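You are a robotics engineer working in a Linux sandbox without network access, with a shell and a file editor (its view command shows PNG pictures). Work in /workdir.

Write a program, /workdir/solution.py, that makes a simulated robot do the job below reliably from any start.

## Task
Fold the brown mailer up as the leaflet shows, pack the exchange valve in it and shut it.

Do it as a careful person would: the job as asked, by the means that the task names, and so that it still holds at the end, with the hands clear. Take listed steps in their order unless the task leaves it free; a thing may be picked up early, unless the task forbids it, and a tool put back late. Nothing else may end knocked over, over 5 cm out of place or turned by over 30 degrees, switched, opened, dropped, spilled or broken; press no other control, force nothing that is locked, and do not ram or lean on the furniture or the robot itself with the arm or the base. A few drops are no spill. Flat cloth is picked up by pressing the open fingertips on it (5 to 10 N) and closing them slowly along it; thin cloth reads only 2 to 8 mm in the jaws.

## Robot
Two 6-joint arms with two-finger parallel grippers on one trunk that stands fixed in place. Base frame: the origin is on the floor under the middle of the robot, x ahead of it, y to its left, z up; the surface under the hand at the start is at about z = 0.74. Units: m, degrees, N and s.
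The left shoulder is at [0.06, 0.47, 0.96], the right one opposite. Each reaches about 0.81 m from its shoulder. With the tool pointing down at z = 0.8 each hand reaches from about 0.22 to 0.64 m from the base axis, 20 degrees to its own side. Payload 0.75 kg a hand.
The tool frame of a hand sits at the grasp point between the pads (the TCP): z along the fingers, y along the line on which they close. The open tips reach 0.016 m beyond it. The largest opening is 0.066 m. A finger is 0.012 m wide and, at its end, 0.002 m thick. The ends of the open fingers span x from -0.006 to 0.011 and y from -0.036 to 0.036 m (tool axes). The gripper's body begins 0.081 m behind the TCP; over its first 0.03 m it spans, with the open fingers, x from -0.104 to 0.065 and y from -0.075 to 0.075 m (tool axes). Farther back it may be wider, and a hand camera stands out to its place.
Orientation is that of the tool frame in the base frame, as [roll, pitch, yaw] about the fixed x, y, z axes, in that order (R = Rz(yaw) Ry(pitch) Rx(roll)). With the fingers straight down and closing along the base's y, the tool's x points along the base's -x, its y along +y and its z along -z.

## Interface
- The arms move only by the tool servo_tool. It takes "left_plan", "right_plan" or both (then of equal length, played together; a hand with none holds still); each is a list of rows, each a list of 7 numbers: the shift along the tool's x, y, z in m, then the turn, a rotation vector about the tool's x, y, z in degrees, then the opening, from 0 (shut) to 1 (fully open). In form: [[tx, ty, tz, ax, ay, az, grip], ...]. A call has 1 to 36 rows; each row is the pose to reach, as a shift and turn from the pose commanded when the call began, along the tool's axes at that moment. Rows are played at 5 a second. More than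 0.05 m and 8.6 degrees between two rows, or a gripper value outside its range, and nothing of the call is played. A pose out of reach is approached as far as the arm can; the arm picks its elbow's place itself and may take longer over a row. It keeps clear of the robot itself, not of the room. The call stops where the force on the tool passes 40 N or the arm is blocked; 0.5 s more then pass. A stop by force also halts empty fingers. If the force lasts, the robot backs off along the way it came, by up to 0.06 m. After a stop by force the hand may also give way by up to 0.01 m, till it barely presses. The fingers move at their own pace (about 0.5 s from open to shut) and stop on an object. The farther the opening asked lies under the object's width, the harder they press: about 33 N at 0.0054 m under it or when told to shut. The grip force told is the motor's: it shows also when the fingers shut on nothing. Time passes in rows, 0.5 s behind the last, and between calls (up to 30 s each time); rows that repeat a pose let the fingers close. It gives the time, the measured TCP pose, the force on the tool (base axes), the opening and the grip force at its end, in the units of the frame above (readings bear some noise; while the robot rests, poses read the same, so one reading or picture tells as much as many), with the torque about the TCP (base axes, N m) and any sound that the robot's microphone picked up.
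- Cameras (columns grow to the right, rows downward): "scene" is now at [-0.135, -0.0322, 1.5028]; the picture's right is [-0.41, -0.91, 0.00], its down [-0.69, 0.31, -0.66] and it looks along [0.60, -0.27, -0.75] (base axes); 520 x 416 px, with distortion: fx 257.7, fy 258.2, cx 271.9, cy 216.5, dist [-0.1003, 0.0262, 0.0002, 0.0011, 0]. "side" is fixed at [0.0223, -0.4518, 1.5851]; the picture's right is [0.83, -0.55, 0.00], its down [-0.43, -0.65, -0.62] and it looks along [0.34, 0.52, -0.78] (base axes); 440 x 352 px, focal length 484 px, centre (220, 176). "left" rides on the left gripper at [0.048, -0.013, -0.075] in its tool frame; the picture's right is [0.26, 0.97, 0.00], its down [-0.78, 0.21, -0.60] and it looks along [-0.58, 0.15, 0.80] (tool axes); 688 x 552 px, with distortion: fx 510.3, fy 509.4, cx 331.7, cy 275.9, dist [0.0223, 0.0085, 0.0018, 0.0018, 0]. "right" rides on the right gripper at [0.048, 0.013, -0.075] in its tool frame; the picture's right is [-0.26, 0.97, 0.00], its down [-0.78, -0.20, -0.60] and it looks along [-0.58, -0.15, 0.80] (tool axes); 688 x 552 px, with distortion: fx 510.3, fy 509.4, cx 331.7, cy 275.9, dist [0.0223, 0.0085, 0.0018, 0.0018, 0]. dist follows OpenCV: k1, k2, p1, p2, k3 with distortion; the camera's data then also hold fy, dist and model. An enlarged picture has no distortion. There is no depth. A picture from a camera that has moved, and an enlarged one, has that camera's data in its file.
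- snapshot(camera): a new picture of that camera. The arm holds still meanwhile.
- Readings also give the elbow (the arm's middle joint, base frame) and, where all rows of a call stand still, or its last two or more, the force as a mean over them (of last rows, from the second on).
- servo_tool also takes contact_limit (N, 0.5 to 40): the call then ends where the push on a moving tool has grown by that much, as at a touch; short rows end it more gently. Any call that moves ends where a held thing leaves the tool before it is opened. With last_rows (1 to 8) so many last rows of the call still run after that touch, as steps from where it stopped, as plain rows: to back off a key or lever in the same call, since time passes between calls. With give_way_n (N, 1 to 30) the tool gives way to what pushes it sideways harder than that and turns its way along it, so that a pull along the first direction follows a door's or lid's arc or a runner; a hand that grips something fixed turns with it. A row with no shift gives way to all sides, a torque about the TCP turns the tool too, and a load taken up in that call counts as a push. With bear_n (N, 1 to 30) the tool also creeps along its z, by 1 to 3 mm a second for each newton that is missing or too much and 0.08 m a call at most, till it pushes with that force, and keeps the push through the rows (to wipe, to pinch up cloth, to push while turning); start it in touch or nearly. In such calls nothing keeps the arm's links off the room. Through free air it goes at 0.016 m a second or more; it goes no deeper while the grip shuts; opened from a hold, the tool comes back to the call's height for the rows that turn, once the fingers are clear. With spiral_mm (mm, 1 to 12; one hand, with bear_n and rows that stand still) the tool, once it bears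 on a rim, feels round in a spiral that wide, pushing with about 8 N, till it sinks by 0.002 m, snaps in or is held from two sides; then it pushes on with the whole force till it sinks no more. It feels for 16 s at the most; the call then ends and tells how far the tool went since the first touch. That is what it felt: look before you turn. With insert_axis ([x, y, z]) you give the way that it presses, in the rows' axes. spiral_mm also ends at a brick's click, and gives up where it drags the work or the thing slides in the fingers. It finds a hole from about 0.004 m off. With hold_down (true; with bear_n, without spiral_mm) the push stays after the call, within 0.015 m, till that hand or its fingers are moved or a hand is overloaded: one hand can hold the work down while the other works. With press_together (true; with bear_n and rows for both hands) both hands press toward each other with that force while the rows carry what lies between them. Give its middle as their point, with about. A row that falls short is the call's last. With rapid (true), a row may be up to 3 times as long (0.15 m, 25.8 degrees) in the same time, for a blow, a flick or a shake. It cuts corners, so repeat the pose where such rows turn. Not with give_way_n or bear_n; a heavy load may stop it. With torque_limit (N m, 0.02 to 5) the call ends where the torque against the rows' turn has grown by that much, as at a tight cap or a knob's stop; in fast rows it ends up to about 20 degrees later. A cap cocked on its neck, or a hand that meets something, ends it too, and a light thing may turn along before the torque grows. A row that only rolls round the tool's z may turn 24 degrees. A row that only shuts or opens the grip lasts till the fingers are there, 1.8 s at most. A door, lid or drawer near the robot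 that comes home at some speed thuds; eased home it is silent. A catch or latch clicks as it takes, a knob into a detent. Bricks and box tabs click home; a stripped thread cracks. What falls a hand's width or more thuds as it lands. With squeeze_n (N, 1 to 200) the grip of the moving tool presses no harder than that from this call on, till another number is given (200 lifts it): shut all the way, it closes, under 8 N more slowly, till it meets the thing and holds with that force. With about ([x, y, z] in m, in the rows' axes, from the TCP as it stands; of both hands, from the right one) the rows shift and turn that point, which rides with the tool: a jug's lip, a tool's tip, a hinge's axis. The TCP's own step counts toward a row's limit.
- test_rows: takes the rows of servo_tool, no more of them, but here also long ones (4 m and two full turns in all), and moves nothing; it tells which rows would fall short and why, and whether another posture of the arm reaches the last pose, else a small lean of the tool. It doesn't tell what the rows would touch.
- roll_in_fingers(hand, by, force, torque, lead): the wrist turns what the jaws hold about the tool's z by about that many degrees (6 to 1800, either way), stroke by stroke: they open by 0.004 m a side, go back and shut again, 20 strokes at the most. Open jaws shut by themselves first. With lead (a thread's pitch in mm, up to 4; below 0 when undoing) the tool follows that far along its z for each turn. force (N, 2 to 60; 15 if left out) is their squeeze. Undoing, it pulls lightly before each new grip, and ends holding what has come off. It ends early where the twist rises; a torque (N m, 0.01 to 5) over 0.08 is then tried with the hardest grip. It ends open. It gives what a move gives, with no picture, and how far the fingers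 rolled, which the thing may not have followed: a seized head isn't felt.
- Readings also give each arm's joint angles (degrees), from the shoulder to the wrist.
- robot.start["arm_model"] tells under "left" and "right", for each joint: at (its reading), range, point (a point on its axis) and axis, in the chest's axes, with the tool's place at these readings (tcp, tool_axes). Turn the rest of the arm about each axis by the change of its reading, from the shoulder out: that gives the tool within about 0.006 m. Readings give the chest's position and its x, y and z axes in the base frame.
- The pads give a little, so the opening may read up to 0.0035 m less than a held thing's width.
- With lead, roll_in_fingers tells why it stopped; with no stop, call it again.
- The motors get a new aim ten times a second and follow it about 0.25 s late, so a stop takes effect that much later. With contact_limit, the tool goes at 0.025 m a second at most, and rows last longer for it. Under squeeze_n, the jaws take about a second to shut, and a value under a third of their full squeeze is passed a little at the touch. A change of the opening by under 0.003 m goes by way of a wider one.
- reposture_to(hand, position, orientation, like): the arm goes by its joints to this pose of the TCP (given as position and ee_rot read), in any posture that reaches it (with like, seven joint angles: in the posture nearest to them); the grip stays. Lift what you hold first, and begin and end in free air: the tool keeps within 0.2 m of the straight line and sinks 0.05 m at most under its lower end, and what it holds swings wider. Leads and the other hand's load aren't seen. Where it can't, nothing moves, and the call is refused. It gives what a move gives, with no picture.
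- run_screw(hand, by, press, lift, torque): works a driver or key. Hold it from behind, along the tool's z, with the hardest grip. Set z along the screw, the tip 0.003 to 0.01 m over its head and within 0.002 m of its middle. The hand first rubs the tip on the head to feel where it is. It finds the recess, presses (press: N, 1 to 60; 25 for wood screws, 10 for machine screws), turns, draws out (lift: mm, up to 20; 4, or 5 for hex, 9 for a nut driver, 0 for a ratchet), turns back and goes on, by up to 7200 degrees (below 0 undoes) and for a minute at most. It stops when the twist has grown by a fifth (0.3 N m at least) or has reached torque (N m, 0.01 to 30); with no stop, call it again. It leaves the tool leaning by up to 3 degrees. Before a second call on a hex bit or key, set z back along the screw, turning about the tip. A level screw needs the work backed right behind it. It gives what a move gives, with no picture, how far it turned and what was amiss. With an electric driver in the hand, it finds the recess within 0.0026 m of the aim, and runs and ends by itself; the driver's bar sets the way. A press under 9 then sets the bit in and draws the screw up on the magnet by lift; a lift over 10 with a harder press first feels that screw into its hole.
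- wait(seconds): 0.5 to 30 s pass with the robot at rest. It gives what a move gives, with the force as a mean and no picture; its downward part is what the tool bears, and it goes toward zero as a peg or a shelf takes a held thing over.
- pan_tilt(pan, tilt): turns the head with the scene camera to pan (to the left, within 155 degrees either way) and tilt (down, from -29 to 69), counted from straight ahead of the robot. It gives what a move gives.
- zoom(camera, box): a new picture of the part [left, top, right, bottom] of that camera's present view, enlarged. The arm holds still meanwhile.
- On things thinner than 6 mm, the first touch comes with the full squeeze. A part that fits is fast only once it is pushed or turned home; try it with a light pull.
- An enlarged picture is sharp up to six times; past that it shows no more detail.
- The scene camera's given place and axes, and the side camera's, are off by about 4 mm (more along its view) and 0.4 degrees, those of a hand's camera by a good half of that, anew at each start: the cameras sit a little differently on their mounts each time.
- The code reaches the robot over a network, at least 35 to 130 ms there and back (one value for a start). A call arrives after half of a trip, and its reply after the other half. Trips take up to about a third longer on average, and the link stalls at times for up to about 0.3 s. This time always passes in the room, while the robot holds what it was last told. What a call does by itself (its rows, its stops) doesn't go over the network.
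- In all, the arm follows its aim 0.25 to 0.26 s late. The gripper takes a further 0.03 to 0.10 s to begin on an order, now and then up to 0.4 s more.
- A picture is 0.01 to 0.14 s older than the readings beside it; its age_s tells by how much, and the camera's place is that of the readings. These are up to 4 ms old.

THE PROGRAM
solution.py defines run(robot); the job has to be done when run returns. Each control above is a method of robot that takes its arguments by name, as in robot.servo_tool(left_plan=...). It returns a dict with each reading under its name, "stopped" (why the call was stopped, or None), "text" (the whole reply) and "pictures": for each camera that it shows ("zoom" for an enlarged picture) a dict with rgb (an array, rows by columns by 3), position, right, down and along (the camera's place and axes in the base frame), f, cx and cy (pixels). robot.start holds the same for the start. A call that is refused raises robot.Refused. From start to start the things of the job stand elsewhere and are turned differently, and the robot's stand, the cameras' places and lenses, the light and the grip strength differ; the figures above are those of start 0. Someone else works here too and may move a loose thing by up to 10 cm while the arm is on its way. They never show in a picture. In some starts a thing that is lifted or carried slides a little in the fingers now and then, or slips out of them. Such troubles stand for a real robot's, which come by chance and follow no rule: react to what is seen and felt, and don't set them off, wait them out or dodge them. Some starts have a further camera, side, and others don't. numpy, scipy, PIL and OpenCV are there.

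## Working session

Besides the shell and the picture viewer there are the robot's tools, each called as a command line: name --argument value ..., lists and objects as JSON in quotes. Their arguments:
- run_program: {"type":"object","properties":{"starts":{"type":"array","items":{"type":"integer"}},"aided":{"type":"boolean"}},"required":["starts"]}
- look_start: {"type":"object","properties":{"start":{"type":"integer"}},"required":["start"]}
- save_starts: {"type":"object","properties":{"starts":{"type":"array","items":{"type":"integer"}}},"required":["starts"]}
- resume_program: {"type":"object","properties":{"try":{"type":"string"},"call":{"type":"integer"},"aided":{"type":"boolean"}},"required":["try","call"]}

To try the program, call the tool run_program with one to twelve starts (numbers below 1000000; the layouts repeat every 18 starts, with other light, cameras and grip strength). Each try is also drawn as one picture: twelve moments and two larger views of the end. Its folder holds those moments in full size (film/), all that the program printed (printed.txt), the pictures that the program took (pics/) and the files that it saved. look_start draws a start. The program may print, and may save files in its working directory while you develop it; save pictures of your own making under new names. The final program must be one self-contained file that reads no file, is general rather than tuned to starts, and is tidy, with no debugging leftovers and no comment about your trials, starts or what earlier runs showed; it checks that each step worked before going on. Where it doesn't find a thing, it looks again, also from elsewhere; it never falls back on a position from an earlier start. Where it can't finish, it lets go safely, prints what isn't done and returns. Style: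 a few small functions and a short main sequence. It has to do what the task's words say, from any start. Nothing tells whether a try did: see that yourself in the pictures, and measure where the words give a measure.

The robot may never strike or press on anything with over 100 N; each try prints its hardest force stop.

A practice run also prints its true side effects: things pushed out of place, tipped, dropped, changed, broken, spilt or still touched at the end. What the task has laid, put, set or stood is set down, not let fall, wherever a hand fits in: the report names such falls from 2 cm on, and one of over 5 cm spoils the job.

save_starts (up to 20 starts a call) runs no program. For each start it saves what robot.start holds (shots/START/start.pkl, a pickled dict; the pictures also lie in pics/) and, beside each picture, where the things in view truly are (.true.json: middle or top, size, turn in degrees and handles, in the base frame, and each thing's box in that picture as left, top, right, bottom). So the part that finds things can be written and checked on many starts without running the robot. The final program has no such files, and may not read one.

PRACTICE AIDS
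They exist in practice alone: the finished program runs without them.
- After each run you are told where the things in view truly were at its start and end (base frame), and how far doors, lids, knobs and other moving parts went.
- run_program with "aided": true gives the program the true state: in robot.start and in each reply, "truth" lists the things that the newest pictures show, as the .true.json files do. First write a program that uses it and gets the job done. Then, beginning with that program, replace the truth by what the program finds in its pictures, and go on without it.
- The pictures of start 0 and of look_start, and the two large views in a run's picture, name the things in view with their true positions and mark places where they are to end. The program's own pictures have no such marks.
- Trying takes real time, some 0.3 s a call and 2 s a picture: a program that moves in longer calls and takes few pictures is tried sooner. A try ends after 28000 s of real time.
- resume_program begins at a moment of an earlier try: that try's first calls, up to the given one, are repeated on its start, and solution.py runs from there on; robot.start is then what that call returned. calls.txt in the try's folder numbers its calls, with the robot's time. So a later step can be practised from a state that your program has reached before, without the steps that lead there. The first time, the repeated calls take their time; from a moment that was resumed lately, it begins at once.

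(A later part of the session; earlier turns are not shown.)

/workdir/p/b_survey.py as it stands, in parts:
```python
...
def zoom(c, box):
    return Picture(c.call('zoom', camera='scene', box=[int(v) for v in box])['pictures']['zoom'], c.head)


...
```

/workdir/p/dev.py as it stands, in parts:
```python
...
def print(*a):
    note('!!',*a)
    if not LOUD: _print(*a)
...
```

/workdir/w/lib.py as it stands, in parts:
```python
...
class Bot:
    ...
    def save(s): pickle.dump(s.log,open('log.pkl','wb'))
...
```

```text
truly, at the start (base frame, m): brown mailer middle [0.29, 0.057, 0.741], turned -82.0 degrees; exchange valve middle [0.504, -0.209, 0.763], turned 159.0 degrees; brown mailer inside top [0.294, 0.058, 0.743], turned -82.0 degrees; brown mailer back wall middle [0.377, 0.07, 0.741], turned to -0.0 degrees (shut 90.0, open 0.0); brown mailer left back ear middle [0.359, 0.189, 0.741], turned to 0.0 degrees (shut 90.0, open 0.0); brown mailer left outer wall middle [0.272, 0.183, 0.741], turned to -0.0 degrees (shut 90.0, open 0.0); brown mailer left wall top middle [0.267, 0.215, 0.741], turned to 0.0 degrees (shut 90.0, open 0.0); brown mailer lid middle [0.463, 0.082, 0.741], turned to -0.0 degrees (shut 90.0, open 0.0); brown mailer left lid wing middle [0.448, 0.189, 0.741], turned to 0.0 degrees (shut 90.0, open 0.0); brown mailer front wall middle [0.203, 0.045, 0.741], turned to 0.0 degrees (shut 90.0, open 0.0); brown mailer left inner wall middle [0.263, 0.247, 0.741], turned to 0.0 degrees (shut 90.0, open 0.0); brown mailer left front ear middle [0.187, 0.164, 0.741], turned to -0.0 degrees (shut 90.0, open 0.0); brown mailer right back ear middle [0.393, -0.05, 0.741], turned to 0.0 degrees (shut 90.0, open 0.0); brown mailer right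 outer wall middle [0.308, -0.069, 0.741], turned to -0.0 degrees (shut 90.0, open 0.0); brown mailer right lid wing middle [0.48, -0.025, 0.741], turned to 0.0 degrees (shut 90.0, open 0.0); brown mailer right inner wall middle [0.318, -0.133, 0.741], turned to 0.0 degrees (shut 90.0, open 0.0)
truly, at the end (base frame, m): brown mailer middle [0.405, -0.003, 0.741], turned -91.0 degrees; exchange valve middle [0.409, -0.003, 0.766], turned 88.0 degrees; brown mailer inside top [0.409, -0.003, 0.743], turned -91.0 degrees; brown mailer left wall top middle [0.407, 0.092, 0.799], turned to 91.4 degrees (shut 90.0, open 0.0); brown mailer right wall top middle [0.402, -0.098, 0.8], turned to 86.7 degrees (shut 90.0, open 0.0); brown mailer left outer wall middle [0.407, 0.096, 0.771], turned to 89.5 degrees (shut 90.0, open 0.0); brown mailer left front ear middle [0.373, 0.093, 0.77], turned to 89.5 degrees (shut 90.0, open 0.0); brown mailer right outer wall middle [0.402, -0.101, 0.771], turned to 89.5 degrees (shut 90.0, open 0.0); brown mailer left inner wall middle [0.407, 0.088, 0.771], turned to 87.8 degrees (shut 90.0, open 0.0); brown mailer left lid wing middle [0.407, 0.083, 0.776], turned to 91.8 degrees (shut 90.0, open 0.0); brown mailer right front ear middle [0.369, -0.097, 0.77], turned to 89.5 degrees (shut 90.0, open 0.0); brown mailer right inner wall middle [0.402, -0.094, 0.771], turned to 92.6 degrees (shut 90.0, open 0.0); brown mailer left back ear middle [0.439, 0.092, 0.769], turned to 89.5 degrees (shut 90.0, open 0.0); brown mailer right lid wing middle [0.403, -0.089, 0.776], turned to 92.3 degrees (shut 90.0, open 0.0); brown mailer right back ear middle [0.435, -0.099, 0.769], turned to 89.5 degrees (shut 90.0, open 0.0); brown mailer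 lid middle [0.405, -0.003, 0.797], turned to 91.3 degrees (shut 90.0, open 0.0)
truly, parts that move: brown mailer back wall turns from 90 (shut) to 0 (open) degrees: -0 at the start, -0 to 156.4 on the way, 91.3 at the end; brown mailer left back ear turns from 90 (shut) to 0 (open) degrees: 0 at the start, -59.5 to 153.2 on the way, 89.5 at the end; brown mailer left outer wall turns from 90 (shut) to 0 (open) degrees: -0 at the start, -0 to 90.6 on the way, 89.5 at the end; brown mailer left wall top turns from 90 (shut) to 0 (open) degrees: 0 at the start, 0 to 99.1 on the way, 91.4 at the end; brown mailer lid turns from 90 (shut) to 0 (open) degrees: -0 at the start, -5.2 to 91.3 on the way, 91.3 at the end; brown mailer left lid wing turns from 90 (shut) to 0 (open) degrees: 0 at the start, -16.7 to 155.1 on the way, 91.8 at the end; brown mailer front wall turns from 90 (shut) to 0 (open) degrees: 0 at the start, 0 to 150.2 on the way, 89 at the end; brown mailer left inner wall turns from 90 (shut) to 0 (open) degrees: 0 at the start, 0 to 108.6 on the way, 87.8 at the end
The mailer is folded, packed and shut.

start 60: the program ran to its end; ended at 1073 s after 347 calls; force stops 0; side effects: none; picture: runs/085_start60/film.png
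truly, at the start (base frame, m): brown mailer middle [0.336, 0.174, 0.741], turned -121.0 degrees; exchange valve middle [0.417, -0.123, 0.763], turned -163.0 degrees; brown mailer inside top [0.339, 0.172, 0.743], turned -121.0 degrees; brown mailer left inner wall middle [0.433, 0.339, 0.741], turned to 0.0 degrees (shut 90.0, open 0.0); brown mailer left wall top middle [0.417, 0.312, 0.741], turned to 0.0 degrees (shut 90.0, open 0.0); brown mailer right back ear middle [0.349, 0.026, 0.741], turned to 0.0 degrees (shut 90.0, open 0.0); brown mailer right lid wing middle [0.432, -0.008, 0.741], turned to 0.0 degrees (shut 90.0, open 0.0); brown mailer left outer wall middle [0.4, 0.284, 0.741], turned to -0.0 degrees (shut 90.0, open 0.0); brown mailer right inner wall middle [0.238, 0.009, 0.741], turned to 0.0 degrees (shut 90.0, open 0.0); brown mailer left back ear middle [0.472, 0.234, 0.741], turned to 0.0 degrees (shut 90.0, open 0.0); brown mailer right wall top middle [0.254, 0.037, 0.741], turned to 0.0 degrees (shut 90.0, open 0.0); brown mailer left front ear middle [0.322, 0.323, 0.741], turned to -0.0 degrees (shut 90.0, open 0.0); brown mailer right outer wall middle [0.271, 0.064, 0.741], turned to -0.0 degrees (shut 90.0, open 0.0); brown mailer lid middle [0.486, 0.085, 0.741], turned to -0.0 degrees (shut 90.0, open 0.0); brown mailer back wall middle [0.411, 0.129, 0.741], turned to -0.0 degrees (shut 90.0, open 0.0); brown mailer left lid wing middle [0.542, 0.178, 0.741], turned to 0.0 degrees (shut 90.0, open 0.0)
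truly, at the end (base frame, m): brown mailer middle [0.403, 0.001, 0.741], turned -93.0 degrees; exchange valve middle [0.407, -0.001, 0.766], turned -93.0 degrees; brown mailer inside top [0.407, 0.0, 0.743], turned -93.0 degrees; brown mailer left wall top middle [0.407, 0.096, 0.8], turned to 87.9 degrees (shut 90.0, open 0.0); brown mailer right wall top middle [0.399, -0.094, 0.8], turned to 87.1 degrees (shut 90.0, open 0.0); brown mailer left outer wall middle [0.408, 0.099, 0.771], turned to 89.5 degrees (shut 90.0, open 0.0); brown mailer left front ear middle [0.374, 0.097, 0.77], turned to 89.5 degrees (shut 90.0, open 0.0); brown mailer right outer wall middle [0.399, -0.098, 0.771], turned to 89.5 degrees (shut 90.0, open 0.0); brown mailer left inner wall middle [0.407, 0.092, 0.771], turned to 91.4 degrees (shut 90.0, open 0.0); brown mailer left lid wing middle [0.407, 0.087, 0.776], turned to 91.6 degrees (shut 90.0, open 0.0); brown mailer right front ear middle [0.365, -0.093, 0.77], turned to 89.5 degrees (shut 90.0, open 0.0); brown mailer right inner wall middle [0.399, -0.091, 0.771], turned to 92.1 degrees (shut 90.0, open 0.0); brown mailer right lid wing middle [0.399, -0.086, 0.776], turned to 90.3 degrees (shut 90.0, open 0.0); brown mailer left back ear middle [0.44, 0.094, 0.769], turned to 89.5 degrees (shut 90.0, open 0.0); brown mailer right back ear middle [0.431, -0.096, 0.769], turned to 89.5 degrees (shut 90.0, open 0.0); brown mailer lid middle [0.404, 0.001, 0.797], turned to 91.1 degrees (shut 90.0, open 0.0)
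truly, parts that move: brown mailer left inner wall turns from 90 (shut) to 0 (open) degrees: 0 at the start, 0 to 100.2 on the way, 91.4 at the end; brown mailer left wall top turns from 90 (shut) to 0 (open) degrees: 0 at the start, -0.1 to 99.2 on the way, 87.9 at the end; brown mailer right back ear turns from 90 (shut) to 0 (open) degrees: 0 at the start, -60.7 to 154.1 on the way, 89.5 at the end; brown mailer right lid wing turns from 90 (shut) to 0 (open) degrees: 0 at the start, 0 to 155.4 on the way, 90.3 at the end; brown mailer left outer wall turns from 90 (shut) to 0 (open) degrees: -0 at the start, -0 to 90.5 on the way, 89.5 at the end; brown mailer right inner wall turns from 90 (shut) to 0 (open) degrees: 0 at the start, 0 to 100.7 on the way, 92.1 at the end; brown mailer left back ear turns from 90 (shut) to 0 (open) degrees: 0 at the start, -60.7 to 152.9 on the way, 89.5 at the end; brown mailer right wall top turns from 90 (shut) to 0 (open) degrees: 0 at the start, -1.5 to 98.5 on the way, 87.1 at the end
The mailer is folded, packed and shut.

start 61: the program ran to its end; ended at 1088 s after 347 calls; force stops 0; side effects: none; picture: runs/085_start61/film.png
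truly, at the start (base frame, m): brown mailer middle [0.283, 0.228, 0.741], turned -122.0 degrees; exchange valve middle [0.423, -0.093, 0.763], turned 27.0 degrees; brown mailer inside top [0.287, 0.226, 0.743], turned -122.0 degrees; brown mailer right back ear middle [0.293, 0.079, 0.741], turned to 0.0 degrees (shut 90.0, open 0.0); brown mailer right lid wing middle [0.375, 0.043, 0.741], turned to 0.0 degrees (shut 90.0, open 0.0); brown mailer right inner wall middle [0.182, 0.065, 0.741], turned to 0.0 degrees (shut 90.0, open 0.0); brown mailer right wall top middle [0.198, 0.092, 0.741], turned to 0.0 degrees (shut 90.0, open 0.0); brown mailer right outer wall middle [0.216, 0.12, 0.741], turned to -0.0 degrees (shut 90.0, open 0.0); brown mailer back wall middle [0.358, 0.181, 0.741], turned to -0.0 degrees (shut 90.0, open 0.0); brown mailer lid middle [0.431, 0.135, 0.741], turned to -0.0 degrees (shut 90.0, open 0.0); brown mailer left front ear middle [0.274, 0.376, 0.741], turned to -0.0 degrees (shut 90.0, open 0.0); brown mailer left wall top middle [0.368, 0.363, 0.741], turned to 0.0 degrees (shut 90.0, open 0.0); brown mailer left outer wall middle [0.351, 0.336, 0.741], turned to -0.0 degrees (shut 90.0, open 0.0); brown mailer left inner wall middle [0.385, 0.39, 0.741], turned to 0.0 degrees (shut 90.0, open 0.0); brown mailer tuck flap middle [0.501, 0.091, 0.741], turned to -0.0 degrees (shut 90.0, open 0.0); brown mailer front wall middle [0.209, 0.274, 0.741], turned to 0.0 degrees (shut 90.0, open 0.0)
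truly, at the end (base frame, m): brown mailer middle [0.404, -0.01, 0.741], turned -93.0 degrees; exchange valve middle [0.408, -0.011, 0.766], turned 87.0 degrees; brown mailer inside top [0.408, -0.01, 0.743], turned -93.0 degrees; brown mailer left wall top middle [0.409, 0.085, 0.8], turned to 87.0 degrees (shut 90.0, open 0.0); brown mailer right wall top middle [0.4, -0.105, 0.8], turned to 88.1 degrees (shut 90.0, open 0.0); brown mailer left outer wall middle [0.409, 0.088, 0.771], turned to 89.5 degrees (shut 90.0, open 0.0); brown mailer left front ear middle [0.375, 0.087, 0.77], turned to 89.5 degrees (shut 90.0, open 0.0); brown mailer right outer wall middle [0.4, -0.108, 0.771], turned to 89.5 degrees (shut 90.0, open 0.0); brown mailer left inner wall middle [0.409, 0.081, 0.771], turned to 92.3 degrees (shut 90.0, open 0.0); brown mailer left lid wing middle [0.408, 0.077, 0.776], turned to 90.2 degrees (shut 90.0, open 0.0); brown mailer left back ear middle [0.441, 0.084, 0.769], turned to 89.5 degrees (shut 90.0, open 0.0); brown mailer right inner wall middle [0.4, -0.101, 0.771], turned to 91.2 degrees (shut 90.0, open 0.0); brown mailer right lid wing middle [0.4, -0.096, 0.776], turned to 92.1 degrees (shut 90.0, open 0.0); brown mailer right back ear middle [0.432, -0.107, 0.769], turned to 89.5 degrees (shut 90.0, open 0.0); brown mailer lid middle [0.405, -0.01, 0.797], turned to 91.1 degrees (shut 90.0, open 0.0); brown mailer front wall middle [0.345, -0.007, 0.77], turned to 89.0 degrees (shut 90.0, open 0.0)
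truly, parts that move: brown mailer right back ear turns from 90 (shut) to 0 (open) degrees: 0 at the start, -57.8 to 154.4 on the way, 89.5 at the end; brown mailer right lid wing turns from 90 (shut) to 0 (open) degrees: 0 at the start, 0 to 156.6 on the way, 92.1 at the end; brown mailer right inner wall turns from 90 (shut) to 0 (open) degrees: 0 at the start, 0 to 108.7 on the way, 91.2 at the end; brown mailer right wall top turns from 90 (shut) to 0 (open) degrees: 0 at the start, -1.6 to 98.8 on the way, 88.1 at the end; brown mailer right outer wall turns from 90 (shut) to 0 (open) degrees: -0 at the start, -0.1 to 90.5 on the way, 89.5 at the end; brown mailer back wall turns from 90 (shut) to 0 (open) degrees: -0 at the start, -0 to 155.9 on the way, 91.3 at the end; brown mailer lid turns from 90 (shut) to 0 (open) degrees: -0 at the start, -4.3 to 91.1 on the way, 91.1 at the end; brown mailer left front ear turns from 90 (shut) to 0 (open) degrees: -0 at the start, -29.2 to 150 on the way, 89.5 at the end
The mailer is folded, packed and shut.

start 62: the program ran to its end; ended at 1053 s after 342 calls; force stops 0; side effects: none; picture: runs/085_start62/film.png
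truly, at the start (base frame, m): brown mailer middle [0.372, 0.148, 0.741], turned -87.0 degrees; exchange valve middle [0.345, -0.143, 0.763], turned 45.0 degrees; brown mailer inside top [0.376, 0.149, 0.743], turned -87.0 degrees; brown mailer left wall top middle [0.362, 0.308, 0.741], turned to 0.0 degrees (shut 90.0, open 0.0); brown mailer left outer wall middle [0.364, 0.276, 0.741], turned to -0.0 degrees (shut 90.0, open 0.0); brown mailer left inner wall middle [0.36, 0.34, 0.741], turned to 0.0 degrees (shut 90.0, open 0.0); brown mailer left back ear middle [0.451, 0.274, 0.741], turned to 0.0 degrees (shut 90.0, open 0.0); brown mailer left front ear middle [0.278, 0.264, 0.741], turned to -0.0 degrees (shut 90.0, open 0.0); brown mailer left lid wing middle [0.541, 0.267, 0.741], turned to 0.0 degrees (shut 90.0, open 0.0); brown mailer back wall middle [0.46, 0.154, 0.741], turned to -0.0 degrees (shut 90.0, open 0.0); brown mailer front wall middle [0.284, 0.143, 0.741], turned to 0.0 degrees (shut 90.0, open 0.0); brown mailer right front ear middle [0.293, 0.022, 0.741], turned to -0.0 degrees (shut 90.0, open 0.0); brown mailer right inner wall middle [0.383, -0.043, 0.741], turned to 0.0 degrees (shut 90.0, open 0.0); brown mailer right wall top middle [0.381, -0.011, 0.741], turned to 0.0 degrees (shut 90.0, open 0.0); brown mailer lid middle [0.546, 0.159, 0.741], turned to -0.0 degrees (shut 90.0, open 0.0); brown mailer right outer wall middle [0.379, 0.021, 0.741], turned to -0.0 degrees (shut 90.0, open 0.0)
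truly, at the end (base frame, m): brown mailer middle [0.4, 0.006, 0.741], turned -90.0 degrees; exchange valve middle [0.402, 0.006, 0.766], turned 90.0 degrees; brown mailer inside top [0.404, 0.006, 0.743], turned -90.0 degrees; brown mailer left wall top middle [0.401, 0.101, 0.8], turned to 89.2 degrees (shut 90.0, open 0.0); brown mailer right wall top middle [0.4, -0.089, 0.8], turned to 87.7 degrees (shut 90.0, open 0.0); brown mailer left outer wall middle [0.401, 0.105, 0.771], turned to 89.5 degrees (shut 90.0, open 0.0); brown mailer right outer wall middle [0.4, -0.093, 0.771], turned to 89.5 degrees (shut 90.0, open 0.0); brown mailer left front ear middle [0.368, 0.101, 0.77], turned to 89.5 degrees (shut 90.0, open 0.0); brown mailer right front ear middle [0.366, -0.089, 0.77], turned to 89.5 degrees (shut 90.0, open 0.0); brown mailer left inner wall middle [0.401, 0.097, 0.771], turned to 90.1 degrees (shut 90.0, open 0.0); brown mailer left lid wing middle [0.401, 0.092, 0.776], turned to 91.7 degrees (shut 90.0, open 0.0); brown mailer right inner wall middle [0.4, -0.085, 0.771], turned to 91.6 degrees (shut 90.0, open 0.0); brown mailer right lid wing middle [0.4, -0.08, 0.776], turned to 92.5 degrees (shut 90.0, open 0.0); brown mailer right back ear middle [0.432, -0.089, 0.769], turned to 89.5 degrees (shut 90.0, open 0.0); brown mailer left back ear middle [0.433, 0.101, 0.769], turned to 89.5 degrees (shut 90.0, open 0.0); brown mailer lid middle [0.401, 0.006, 0.797], turned to 91.1 degrees (shut 90.0, open 0.0)
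truly, parts that move: brown mailer left wall top turns from 90 (shut) to 0 (open) degrees: 0 at the start, 0 to 99 on the way, 89.2 at the end; brown mailer left outer wall turns from 90 (shut) to 0 (open) degrees: -0 at the start, -0 to 90.5 on the way, 89.5 at the end; brown mailer left inner wall turns from 90 (shut) to 0 (open) degrees: 0 at the start, 0 to 107.2 on the way, 90.1 at the end; brown mailer left back ear turns from 90 (shut) to 0 (open) degrees: 0 at the start, -55.5 to 152.1 on the way, 89.5 at the end; brown mailer left front ear turns from 90 (shut) to 0 (open) degrees: -0 at the start, -34.7 to 153.1 on the way, 89.5 at the end; brown mailer left lid wing turns from 90 (shut) to 0 (open) degrees: 0 at the start, -16.3 to 155.2 on the way, 91.7 at the end; brown mailer back wall turns from 90 (shut) to 0 (open) degrees: -0 at the start, -0 to 155.3 on the way, 91.3 at the end; brown mailer front wall turns from 90 (shut) to 0 (open) degrees: 0 at the start, 0 to 150 on the way, 89 at the end
The mailer is folded, packed and shut.

start 63: the program ran to its end; ended at 989 s after 320 calls; force stops 0; side effects: none; picture: runs/085_start63/film.png
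truly, at the start (base frame, m): brown mailer middle [0.331, 0.122, 0.741], turned -91.0 degrees; exchange valve middle [0.255, -0.172, 0.763], turned 132.0 degrees; brown mailer inside top [0.335, 0.122, 0.743], turned -91.0 degrees; brown mailer right inner wall middle [0.327, -0.069, 0.741], turned to 0.0 degrees (shut 90.0, open 0.0); brown mailer right wall top middle [0.328, -0.037, 0.741], turned to 0.0 degrees (shut 90.0, open 0.0); brown mailer right outer wall middle [0.328, -0.005, 0.741], turned to -0.0 degrees (shut 90.0, open 0.0); brown mailer left outer wall middle [0.333, 0.25, 0.741], turned to -0.0 degrees (shut 90.0, open 0.0); brown mailer left back ear middle [0.42, 0.242, 0.741], turned to 0.0 degrees (shut 90.0, open 0.0); brown mailer left wall top middle [0.334, 0.282, 0.741], turned to 0.0 degrees (shut 90.0, open 0.0); brown mailer right back ear middle [0.415, 0.0, 0.741], turned to 0.0 degrees (shut 90.0, open 0.0); brown mailer left inner wall middle [0.334, 0.314, 0.741], turned to 0.0 degrees (shut 90.0, open 0.0); brown mailer right front ear middle [0.242, 0.003, 0.741], turned to -0.0 degrees (shut 90.0, open 0.0); brown mailer back wall middle [0.419, 0.121, 0.741], turned to -0.0 degrees (shut 90.0, open 0.0); brown mailer left front ear middle [0.246, 0.245, 0.741], turned to -0.0 degrees (shut 90.0, open 0.0); brown mailer front wall middle [0.243, 0.124, 0.741], turned to 0.0 degrees (shut 90.0, open 0.0); brown mailer left lid wing middle [0.508, 0.227, 0.741], turned to 0.0 degrees (shut 90.0, open 0.0)
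truly, at the end (base frame, m): brown mailer middle [0.409, 0.002, 0.741], turned -92.0 degrees; exchange valve middle [0.413, -0.001, 0.766], turned 88.0 degrees; brown mailer inside top [0.413, 0.001, 0.743], turned -92.0 degrees; brown mailer left wall top middle [0.412, 0.097, 0.8], turned to 87.7 degrees (shut 90.0, open 0.0); brown mailer right wall top middle [0.406, -0.094, 0.8], turned to 89.6 degrees (shut 90.0, open 0.0); brown mailer left outer wall middle [0.413, 0.1, 0.771], turned to 89.5 degrees (shut 90.0, open 0.0); brown mailer right outer wall middle [0.406, -0.097, 0.771], turned to 89.5 degrees (shut 90.0, open 0.0); brown mailer left inner wall middle [0.412, 0.093, 0.771], turned to 91.6 degrees (shut 90.0, open 0.0); brown mailer left lid wing middle [0.412, 0.088, 0.776], turned to 90.2 degrees (shut 90.0, open 0.0); brown mailer right front ear middle [0.373, -0.092, 0.77], turned to 89.5 degrees (shut 90.0, open 0.0); brown mailer right inner wall middle [0.406, -0.09, 0.771], turned to 89.7 degrees (shut 90.0, open 0.0); brown mailer right lid wing middle [0.406, -0.085, 0.776], turned to 90.9 degrees (shut 90.0, open 0.0); brown mailer right back ear middle [0.438, -0.095, 0.769], turned to 89.5 degrees (shut 90.0, open 0.0); brown mailer left back ear middle [0.445, 0.096, 0.769], turned to 89.5 degrees (shut 90.0, open 0.0); brown mailer lid middle [0.41, 0.002, 0.797], turned to 91.1 degrees (shut 90.0, open 0.0); brown mailer front wall middle [0.35, 0.004, 0.77], turned to 89.0 degrees (shut 90.0, open 0.0)
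truly, parts that move: brown mailer right inner wall turns from 90 (shut) to 0 (open) degrees: 0 at the start, 0 to 109.2 on the way, 89.7 at the end; brown mailer right wall top turns from 90 (shut) to 0 (open) degrees: 0 at the start, -1.6 to 98.6 on the way, 89.6 at the end; brown mailer right outer wall turns from 90 (shut) to 0 (open) degrees: -0 at the start, -0 to 90.6 on the way, 89.5 at the end; brown mailer left outer wall turns from 90 (shut) to 0 (open) degrees: -0 at the start, -0 to 90.5 on the way, 89.5 at the end; brown mailer left back ear turns from 90 (shut) to 0 (open) degrees: 0 at the start, -57.1 to 152.6 on the way, 89.5 at the end; brown mailer left wall top turns from 90 (shut) to 0 (open) degrees: 0 at the start, 0 to 99.1 on the way, 87.7 at the end; brown mailer right back ear turns from 90 (shut) to 0 (open) degrees: 0 at the start, -57.1 to 153.8 on the way, 89.5 at the end; brown mailer left inner wall turns from 90 (shut) to 0 (open) degrees: 0 at the start, 0 to 106.2 on the way, 91.6 at the end
The mailer is folded, packed and shut.
```

```bash
cd /workdir && cmp solution.py final_085.py && ls runs/085_start54 runs/085_start54/film && ls runs/085_start54/pics | tail -5 && python -c "
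from PIL import Image
import glob
for f in sorted(glob.glob('runs/085_start54/film/*'))+['runs/085_start54/film.png']: print(f, Image.open(f).size if f.endswith(('png','jpg')) else '')"
```

```text
runs/085_start54:
calls.txt
film
film.png
pics
printed.txt
solution.py

runs/085_start54/film:
00_0s.png
01_37s.png
02_74s.png
03_100s.png
04_152s.png
05_225s.png
06_319s.png
07_441s.png
08_612s.png
09_718s.png
10_841s.png
11_961s.png
340_zoom.png
354_zoom.json
354_zoom.png
368_zoom.json
368_zoom.png
runs/085_start54/film/00_0s.png (640, 400)
runs/085_start54/film/01_37s.png (640, 400)
runs/085_start54/film/02_74s.png (640, 400)
runs/085_start54/film/03_100s.png (640, 400)
runs/085_start54/film/04_152s.png (640, 400)
runs/085_start54/film/05_225s.png (640, 400)
runs/085_start54/film/06_319s.png (640, 400)
runs/085_start54/film/07_441s.png (640, 400)
runs/085_start54/film/08_612s.png (640, 400)
runs/085_start54/film/09_718s.png (640, 400)
runs/085_start54/film/10_841s.png (640, 400)
runs/085_start54/film/11_961s.png (640, 400)
runs/085_start54/film.png (1280, 1000)
```

View /workdir/runs/085_start54/film.png

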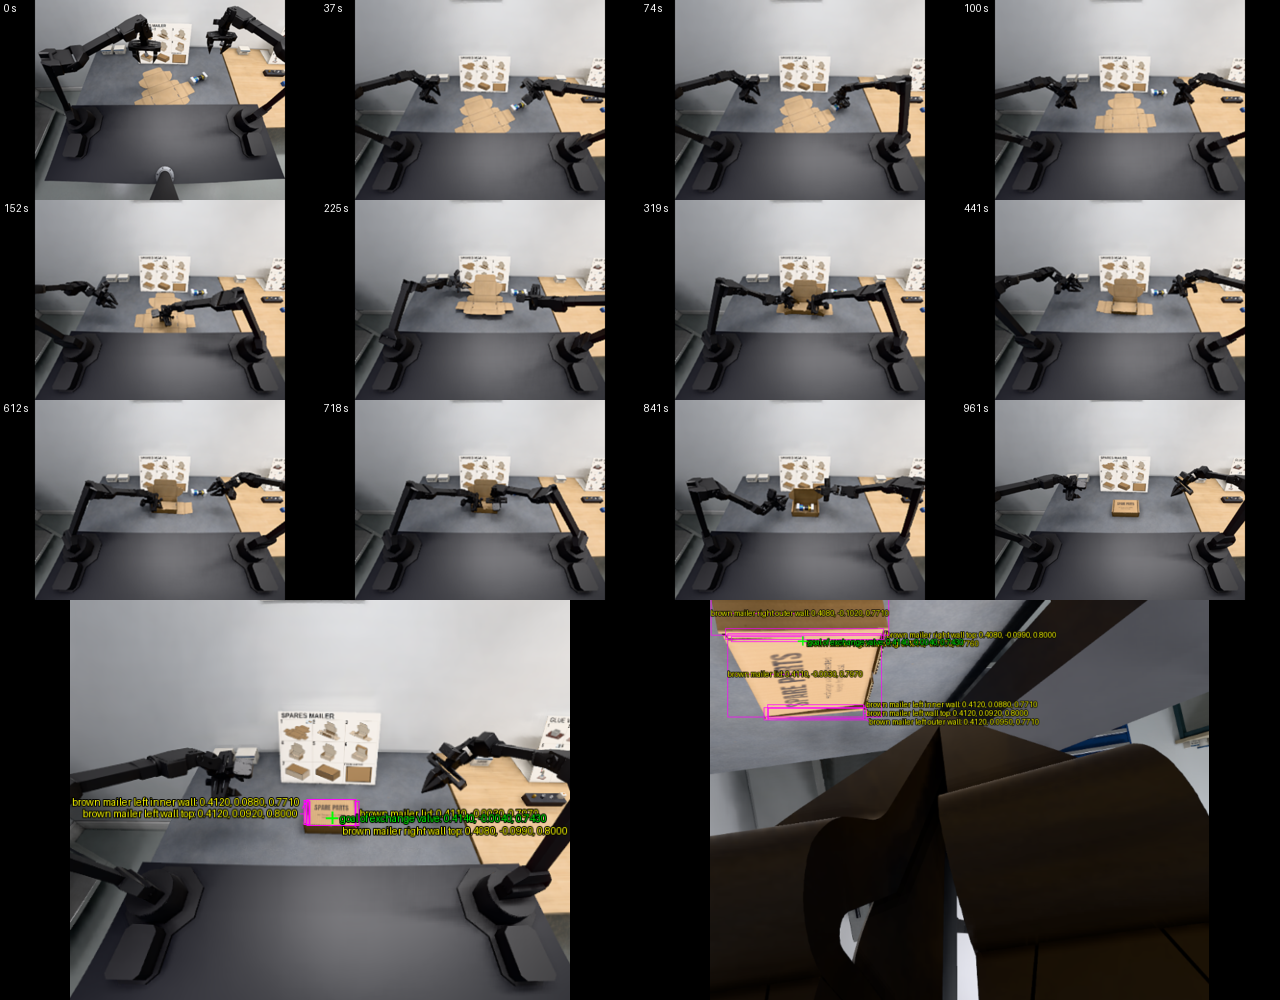

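```bash
cd /workdir && cat > w/ends.py <<'E'
import sys,glob
from PIL import Image,ImageDraw
run=sys.argv[1]
ds=sorted(glob.glob(f'runs/{run}_start*'),key=lambda d:int(d.split('start')[1]))
W,H=400,320
n=len(ds); cols=4
out=Image.new('RGB',(W*cols,H*((n+cols-1)//cols)))
for i,d in enumerate(ds):
    f=sorted(glob.glob(d+'/pics/*zoom.png'))[-1]
    im=Image.open(f).convert('RGB'); w,h=im.size
    im=im.crop((int(w*.25),int(h*.42),int(w*.75),int(h*.92))).resize((W,H),Image.LANCZOS)
    ImageDraw.Draw(im).text((4,4),d.split('/')[1],fill=(255,255,0))
    out.paste(im,((i%cols)*W,(i//cols)*H))
out.save(f'w/ends_{run}.png')
E
python w/ends.py 085; for d in runs/085_start*; do echo "$d clicks: $(grep -ci click $d/calls.txt) thud: $(grep -ci thud $d/calls.txt)"; done; head -5 runs/085_start54/calls.txt; cat runs/085_start54/printed.txt
```

```text
runs/085_start54 clicks: 0 thud: 0
runs/085_start55 clicks: 0 thud: 0
runs/085_start56 clicks: 0 thud: 0
runs/085_start57 clicks: 0 thud: 0
runs/085_start58 clicks: 0 thud: 0
runs/085_start59 clicks: 0 thud: 0
runs/085_start60 clicks: 0 thud: 0
runs/085_start61 clicks: 0 thud: 0
runs/085_start62 clicks: 0 thud: 0
runs/085_start63 clicks: 0 thud: 0
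1 2.6 s reposture_to
2 4.9 s reposture_to
3 6.1 s pan_tilt
4 6.2 s zoom
5 6.5 s zoom
pack the valve: a hand has lost its hold
The mailer is folded, packed and shut.
```

View /workdir/w/ends_085.png

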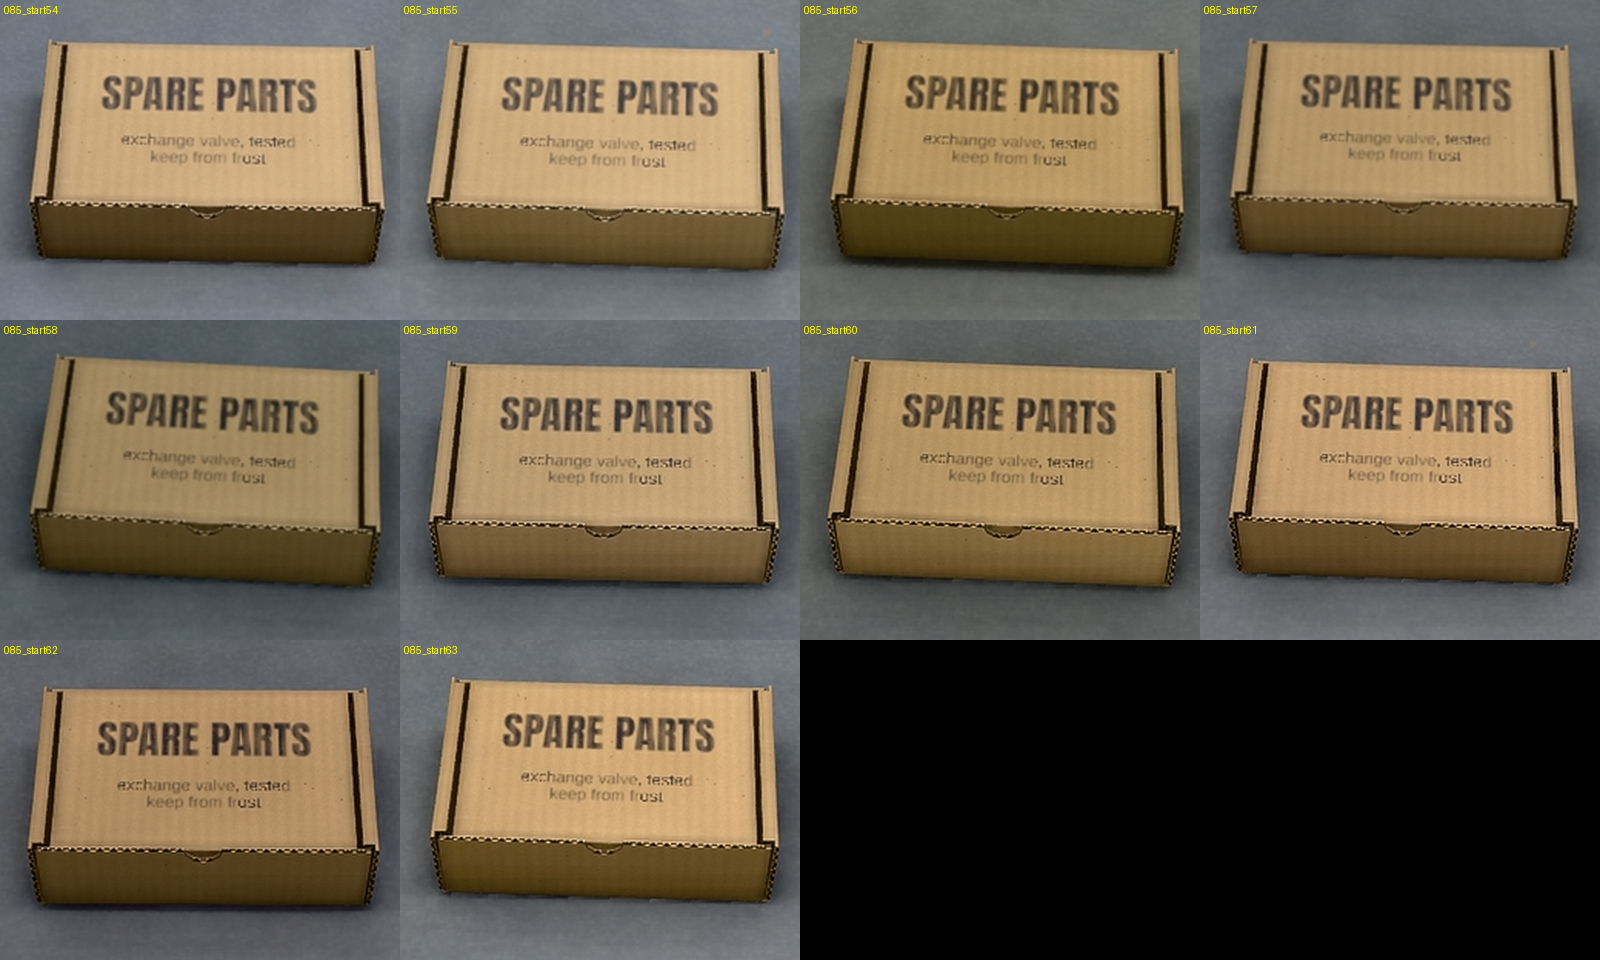

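```bash
cd /workdir
sed -n 232,275p runs/085_start54/calls.txt | tr '\n' ';'; echo; ls runs/085_start54/pics | grep png | tail -16 | tr '\n' ' '; echo; grep -v -E "servo_tool$|zoom$|reposture_to$|wait$|snapshot$" runs/085_start58/calls.txt runs/085_start54/calls.txt runs/085_start55/calls.txt | head
```

```text
232 713.5 s servo_tool;233 714.7 s servo_tool;234 718.1 s servo_tool;235 720.6 s servo_tool;236 727.2 s servo_tool;237 730.5 s servo_tool;238 734.1 s servo_tool;239 734.2 s zoom;240 741.1 s reposture_to;241 742.6 s reposture_to;242 746.2 s servo_tool;243 751.9 s servo_tool;244 755.0 s servo_tool;245 755.1 s zoom;246 755.4 s zoom;247 757.8 s reposture_to;248 757.9 s zoom;249 760.0 s servo_tool;250 762.7 s servo_tool;251 765.3 s servo_tool;252 766.3 s servo_tool;253 769.1 s servo_tool;254 769.9 s reposture_to;255 773.4 s servo_tool;256 774.9 s reposture_to;257 775.0 s zoom;258 775.3 s zoom;259 775.9 s zoom;260 778.0 s reposture_to;261 778.1 s zoom;262 780.2 s servo_tool;263 782.6 s servo_tool;264 785.3 s servo_tool;265 786.3 s servo_tool;266 787.4 s servo_tool;267 787.5 s zoom;268 793.3 s servo_tool;269 798.3 s servo_tool;270 798.4 s zoom;271 798.8 s zoom;272 802.6 s reposture_to;273 807.8 s servo_tool;274 808.6 s servo_tool;275 813.5 s servo_tool;
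259_zoom.png 274_zoom.png 289_zoom.png 295_zoom.png 296_zoom.png 299_zoom.png 308_zoom.png 309_zoom.png 310_zoom.png 312_zoom.png 318_zoom.png 322_zoom.png 323_zoom.png 340_zoom.png 354_zoom.png 368_zoom.png 
runs/085_start58/calls.txt:3 6.4 s pan_tilt
runs/085_start54/calls.txt:3 6.1 s pan_tilt
runs/085_start55/calls.txt:3 6.2 s pan_tilt
```

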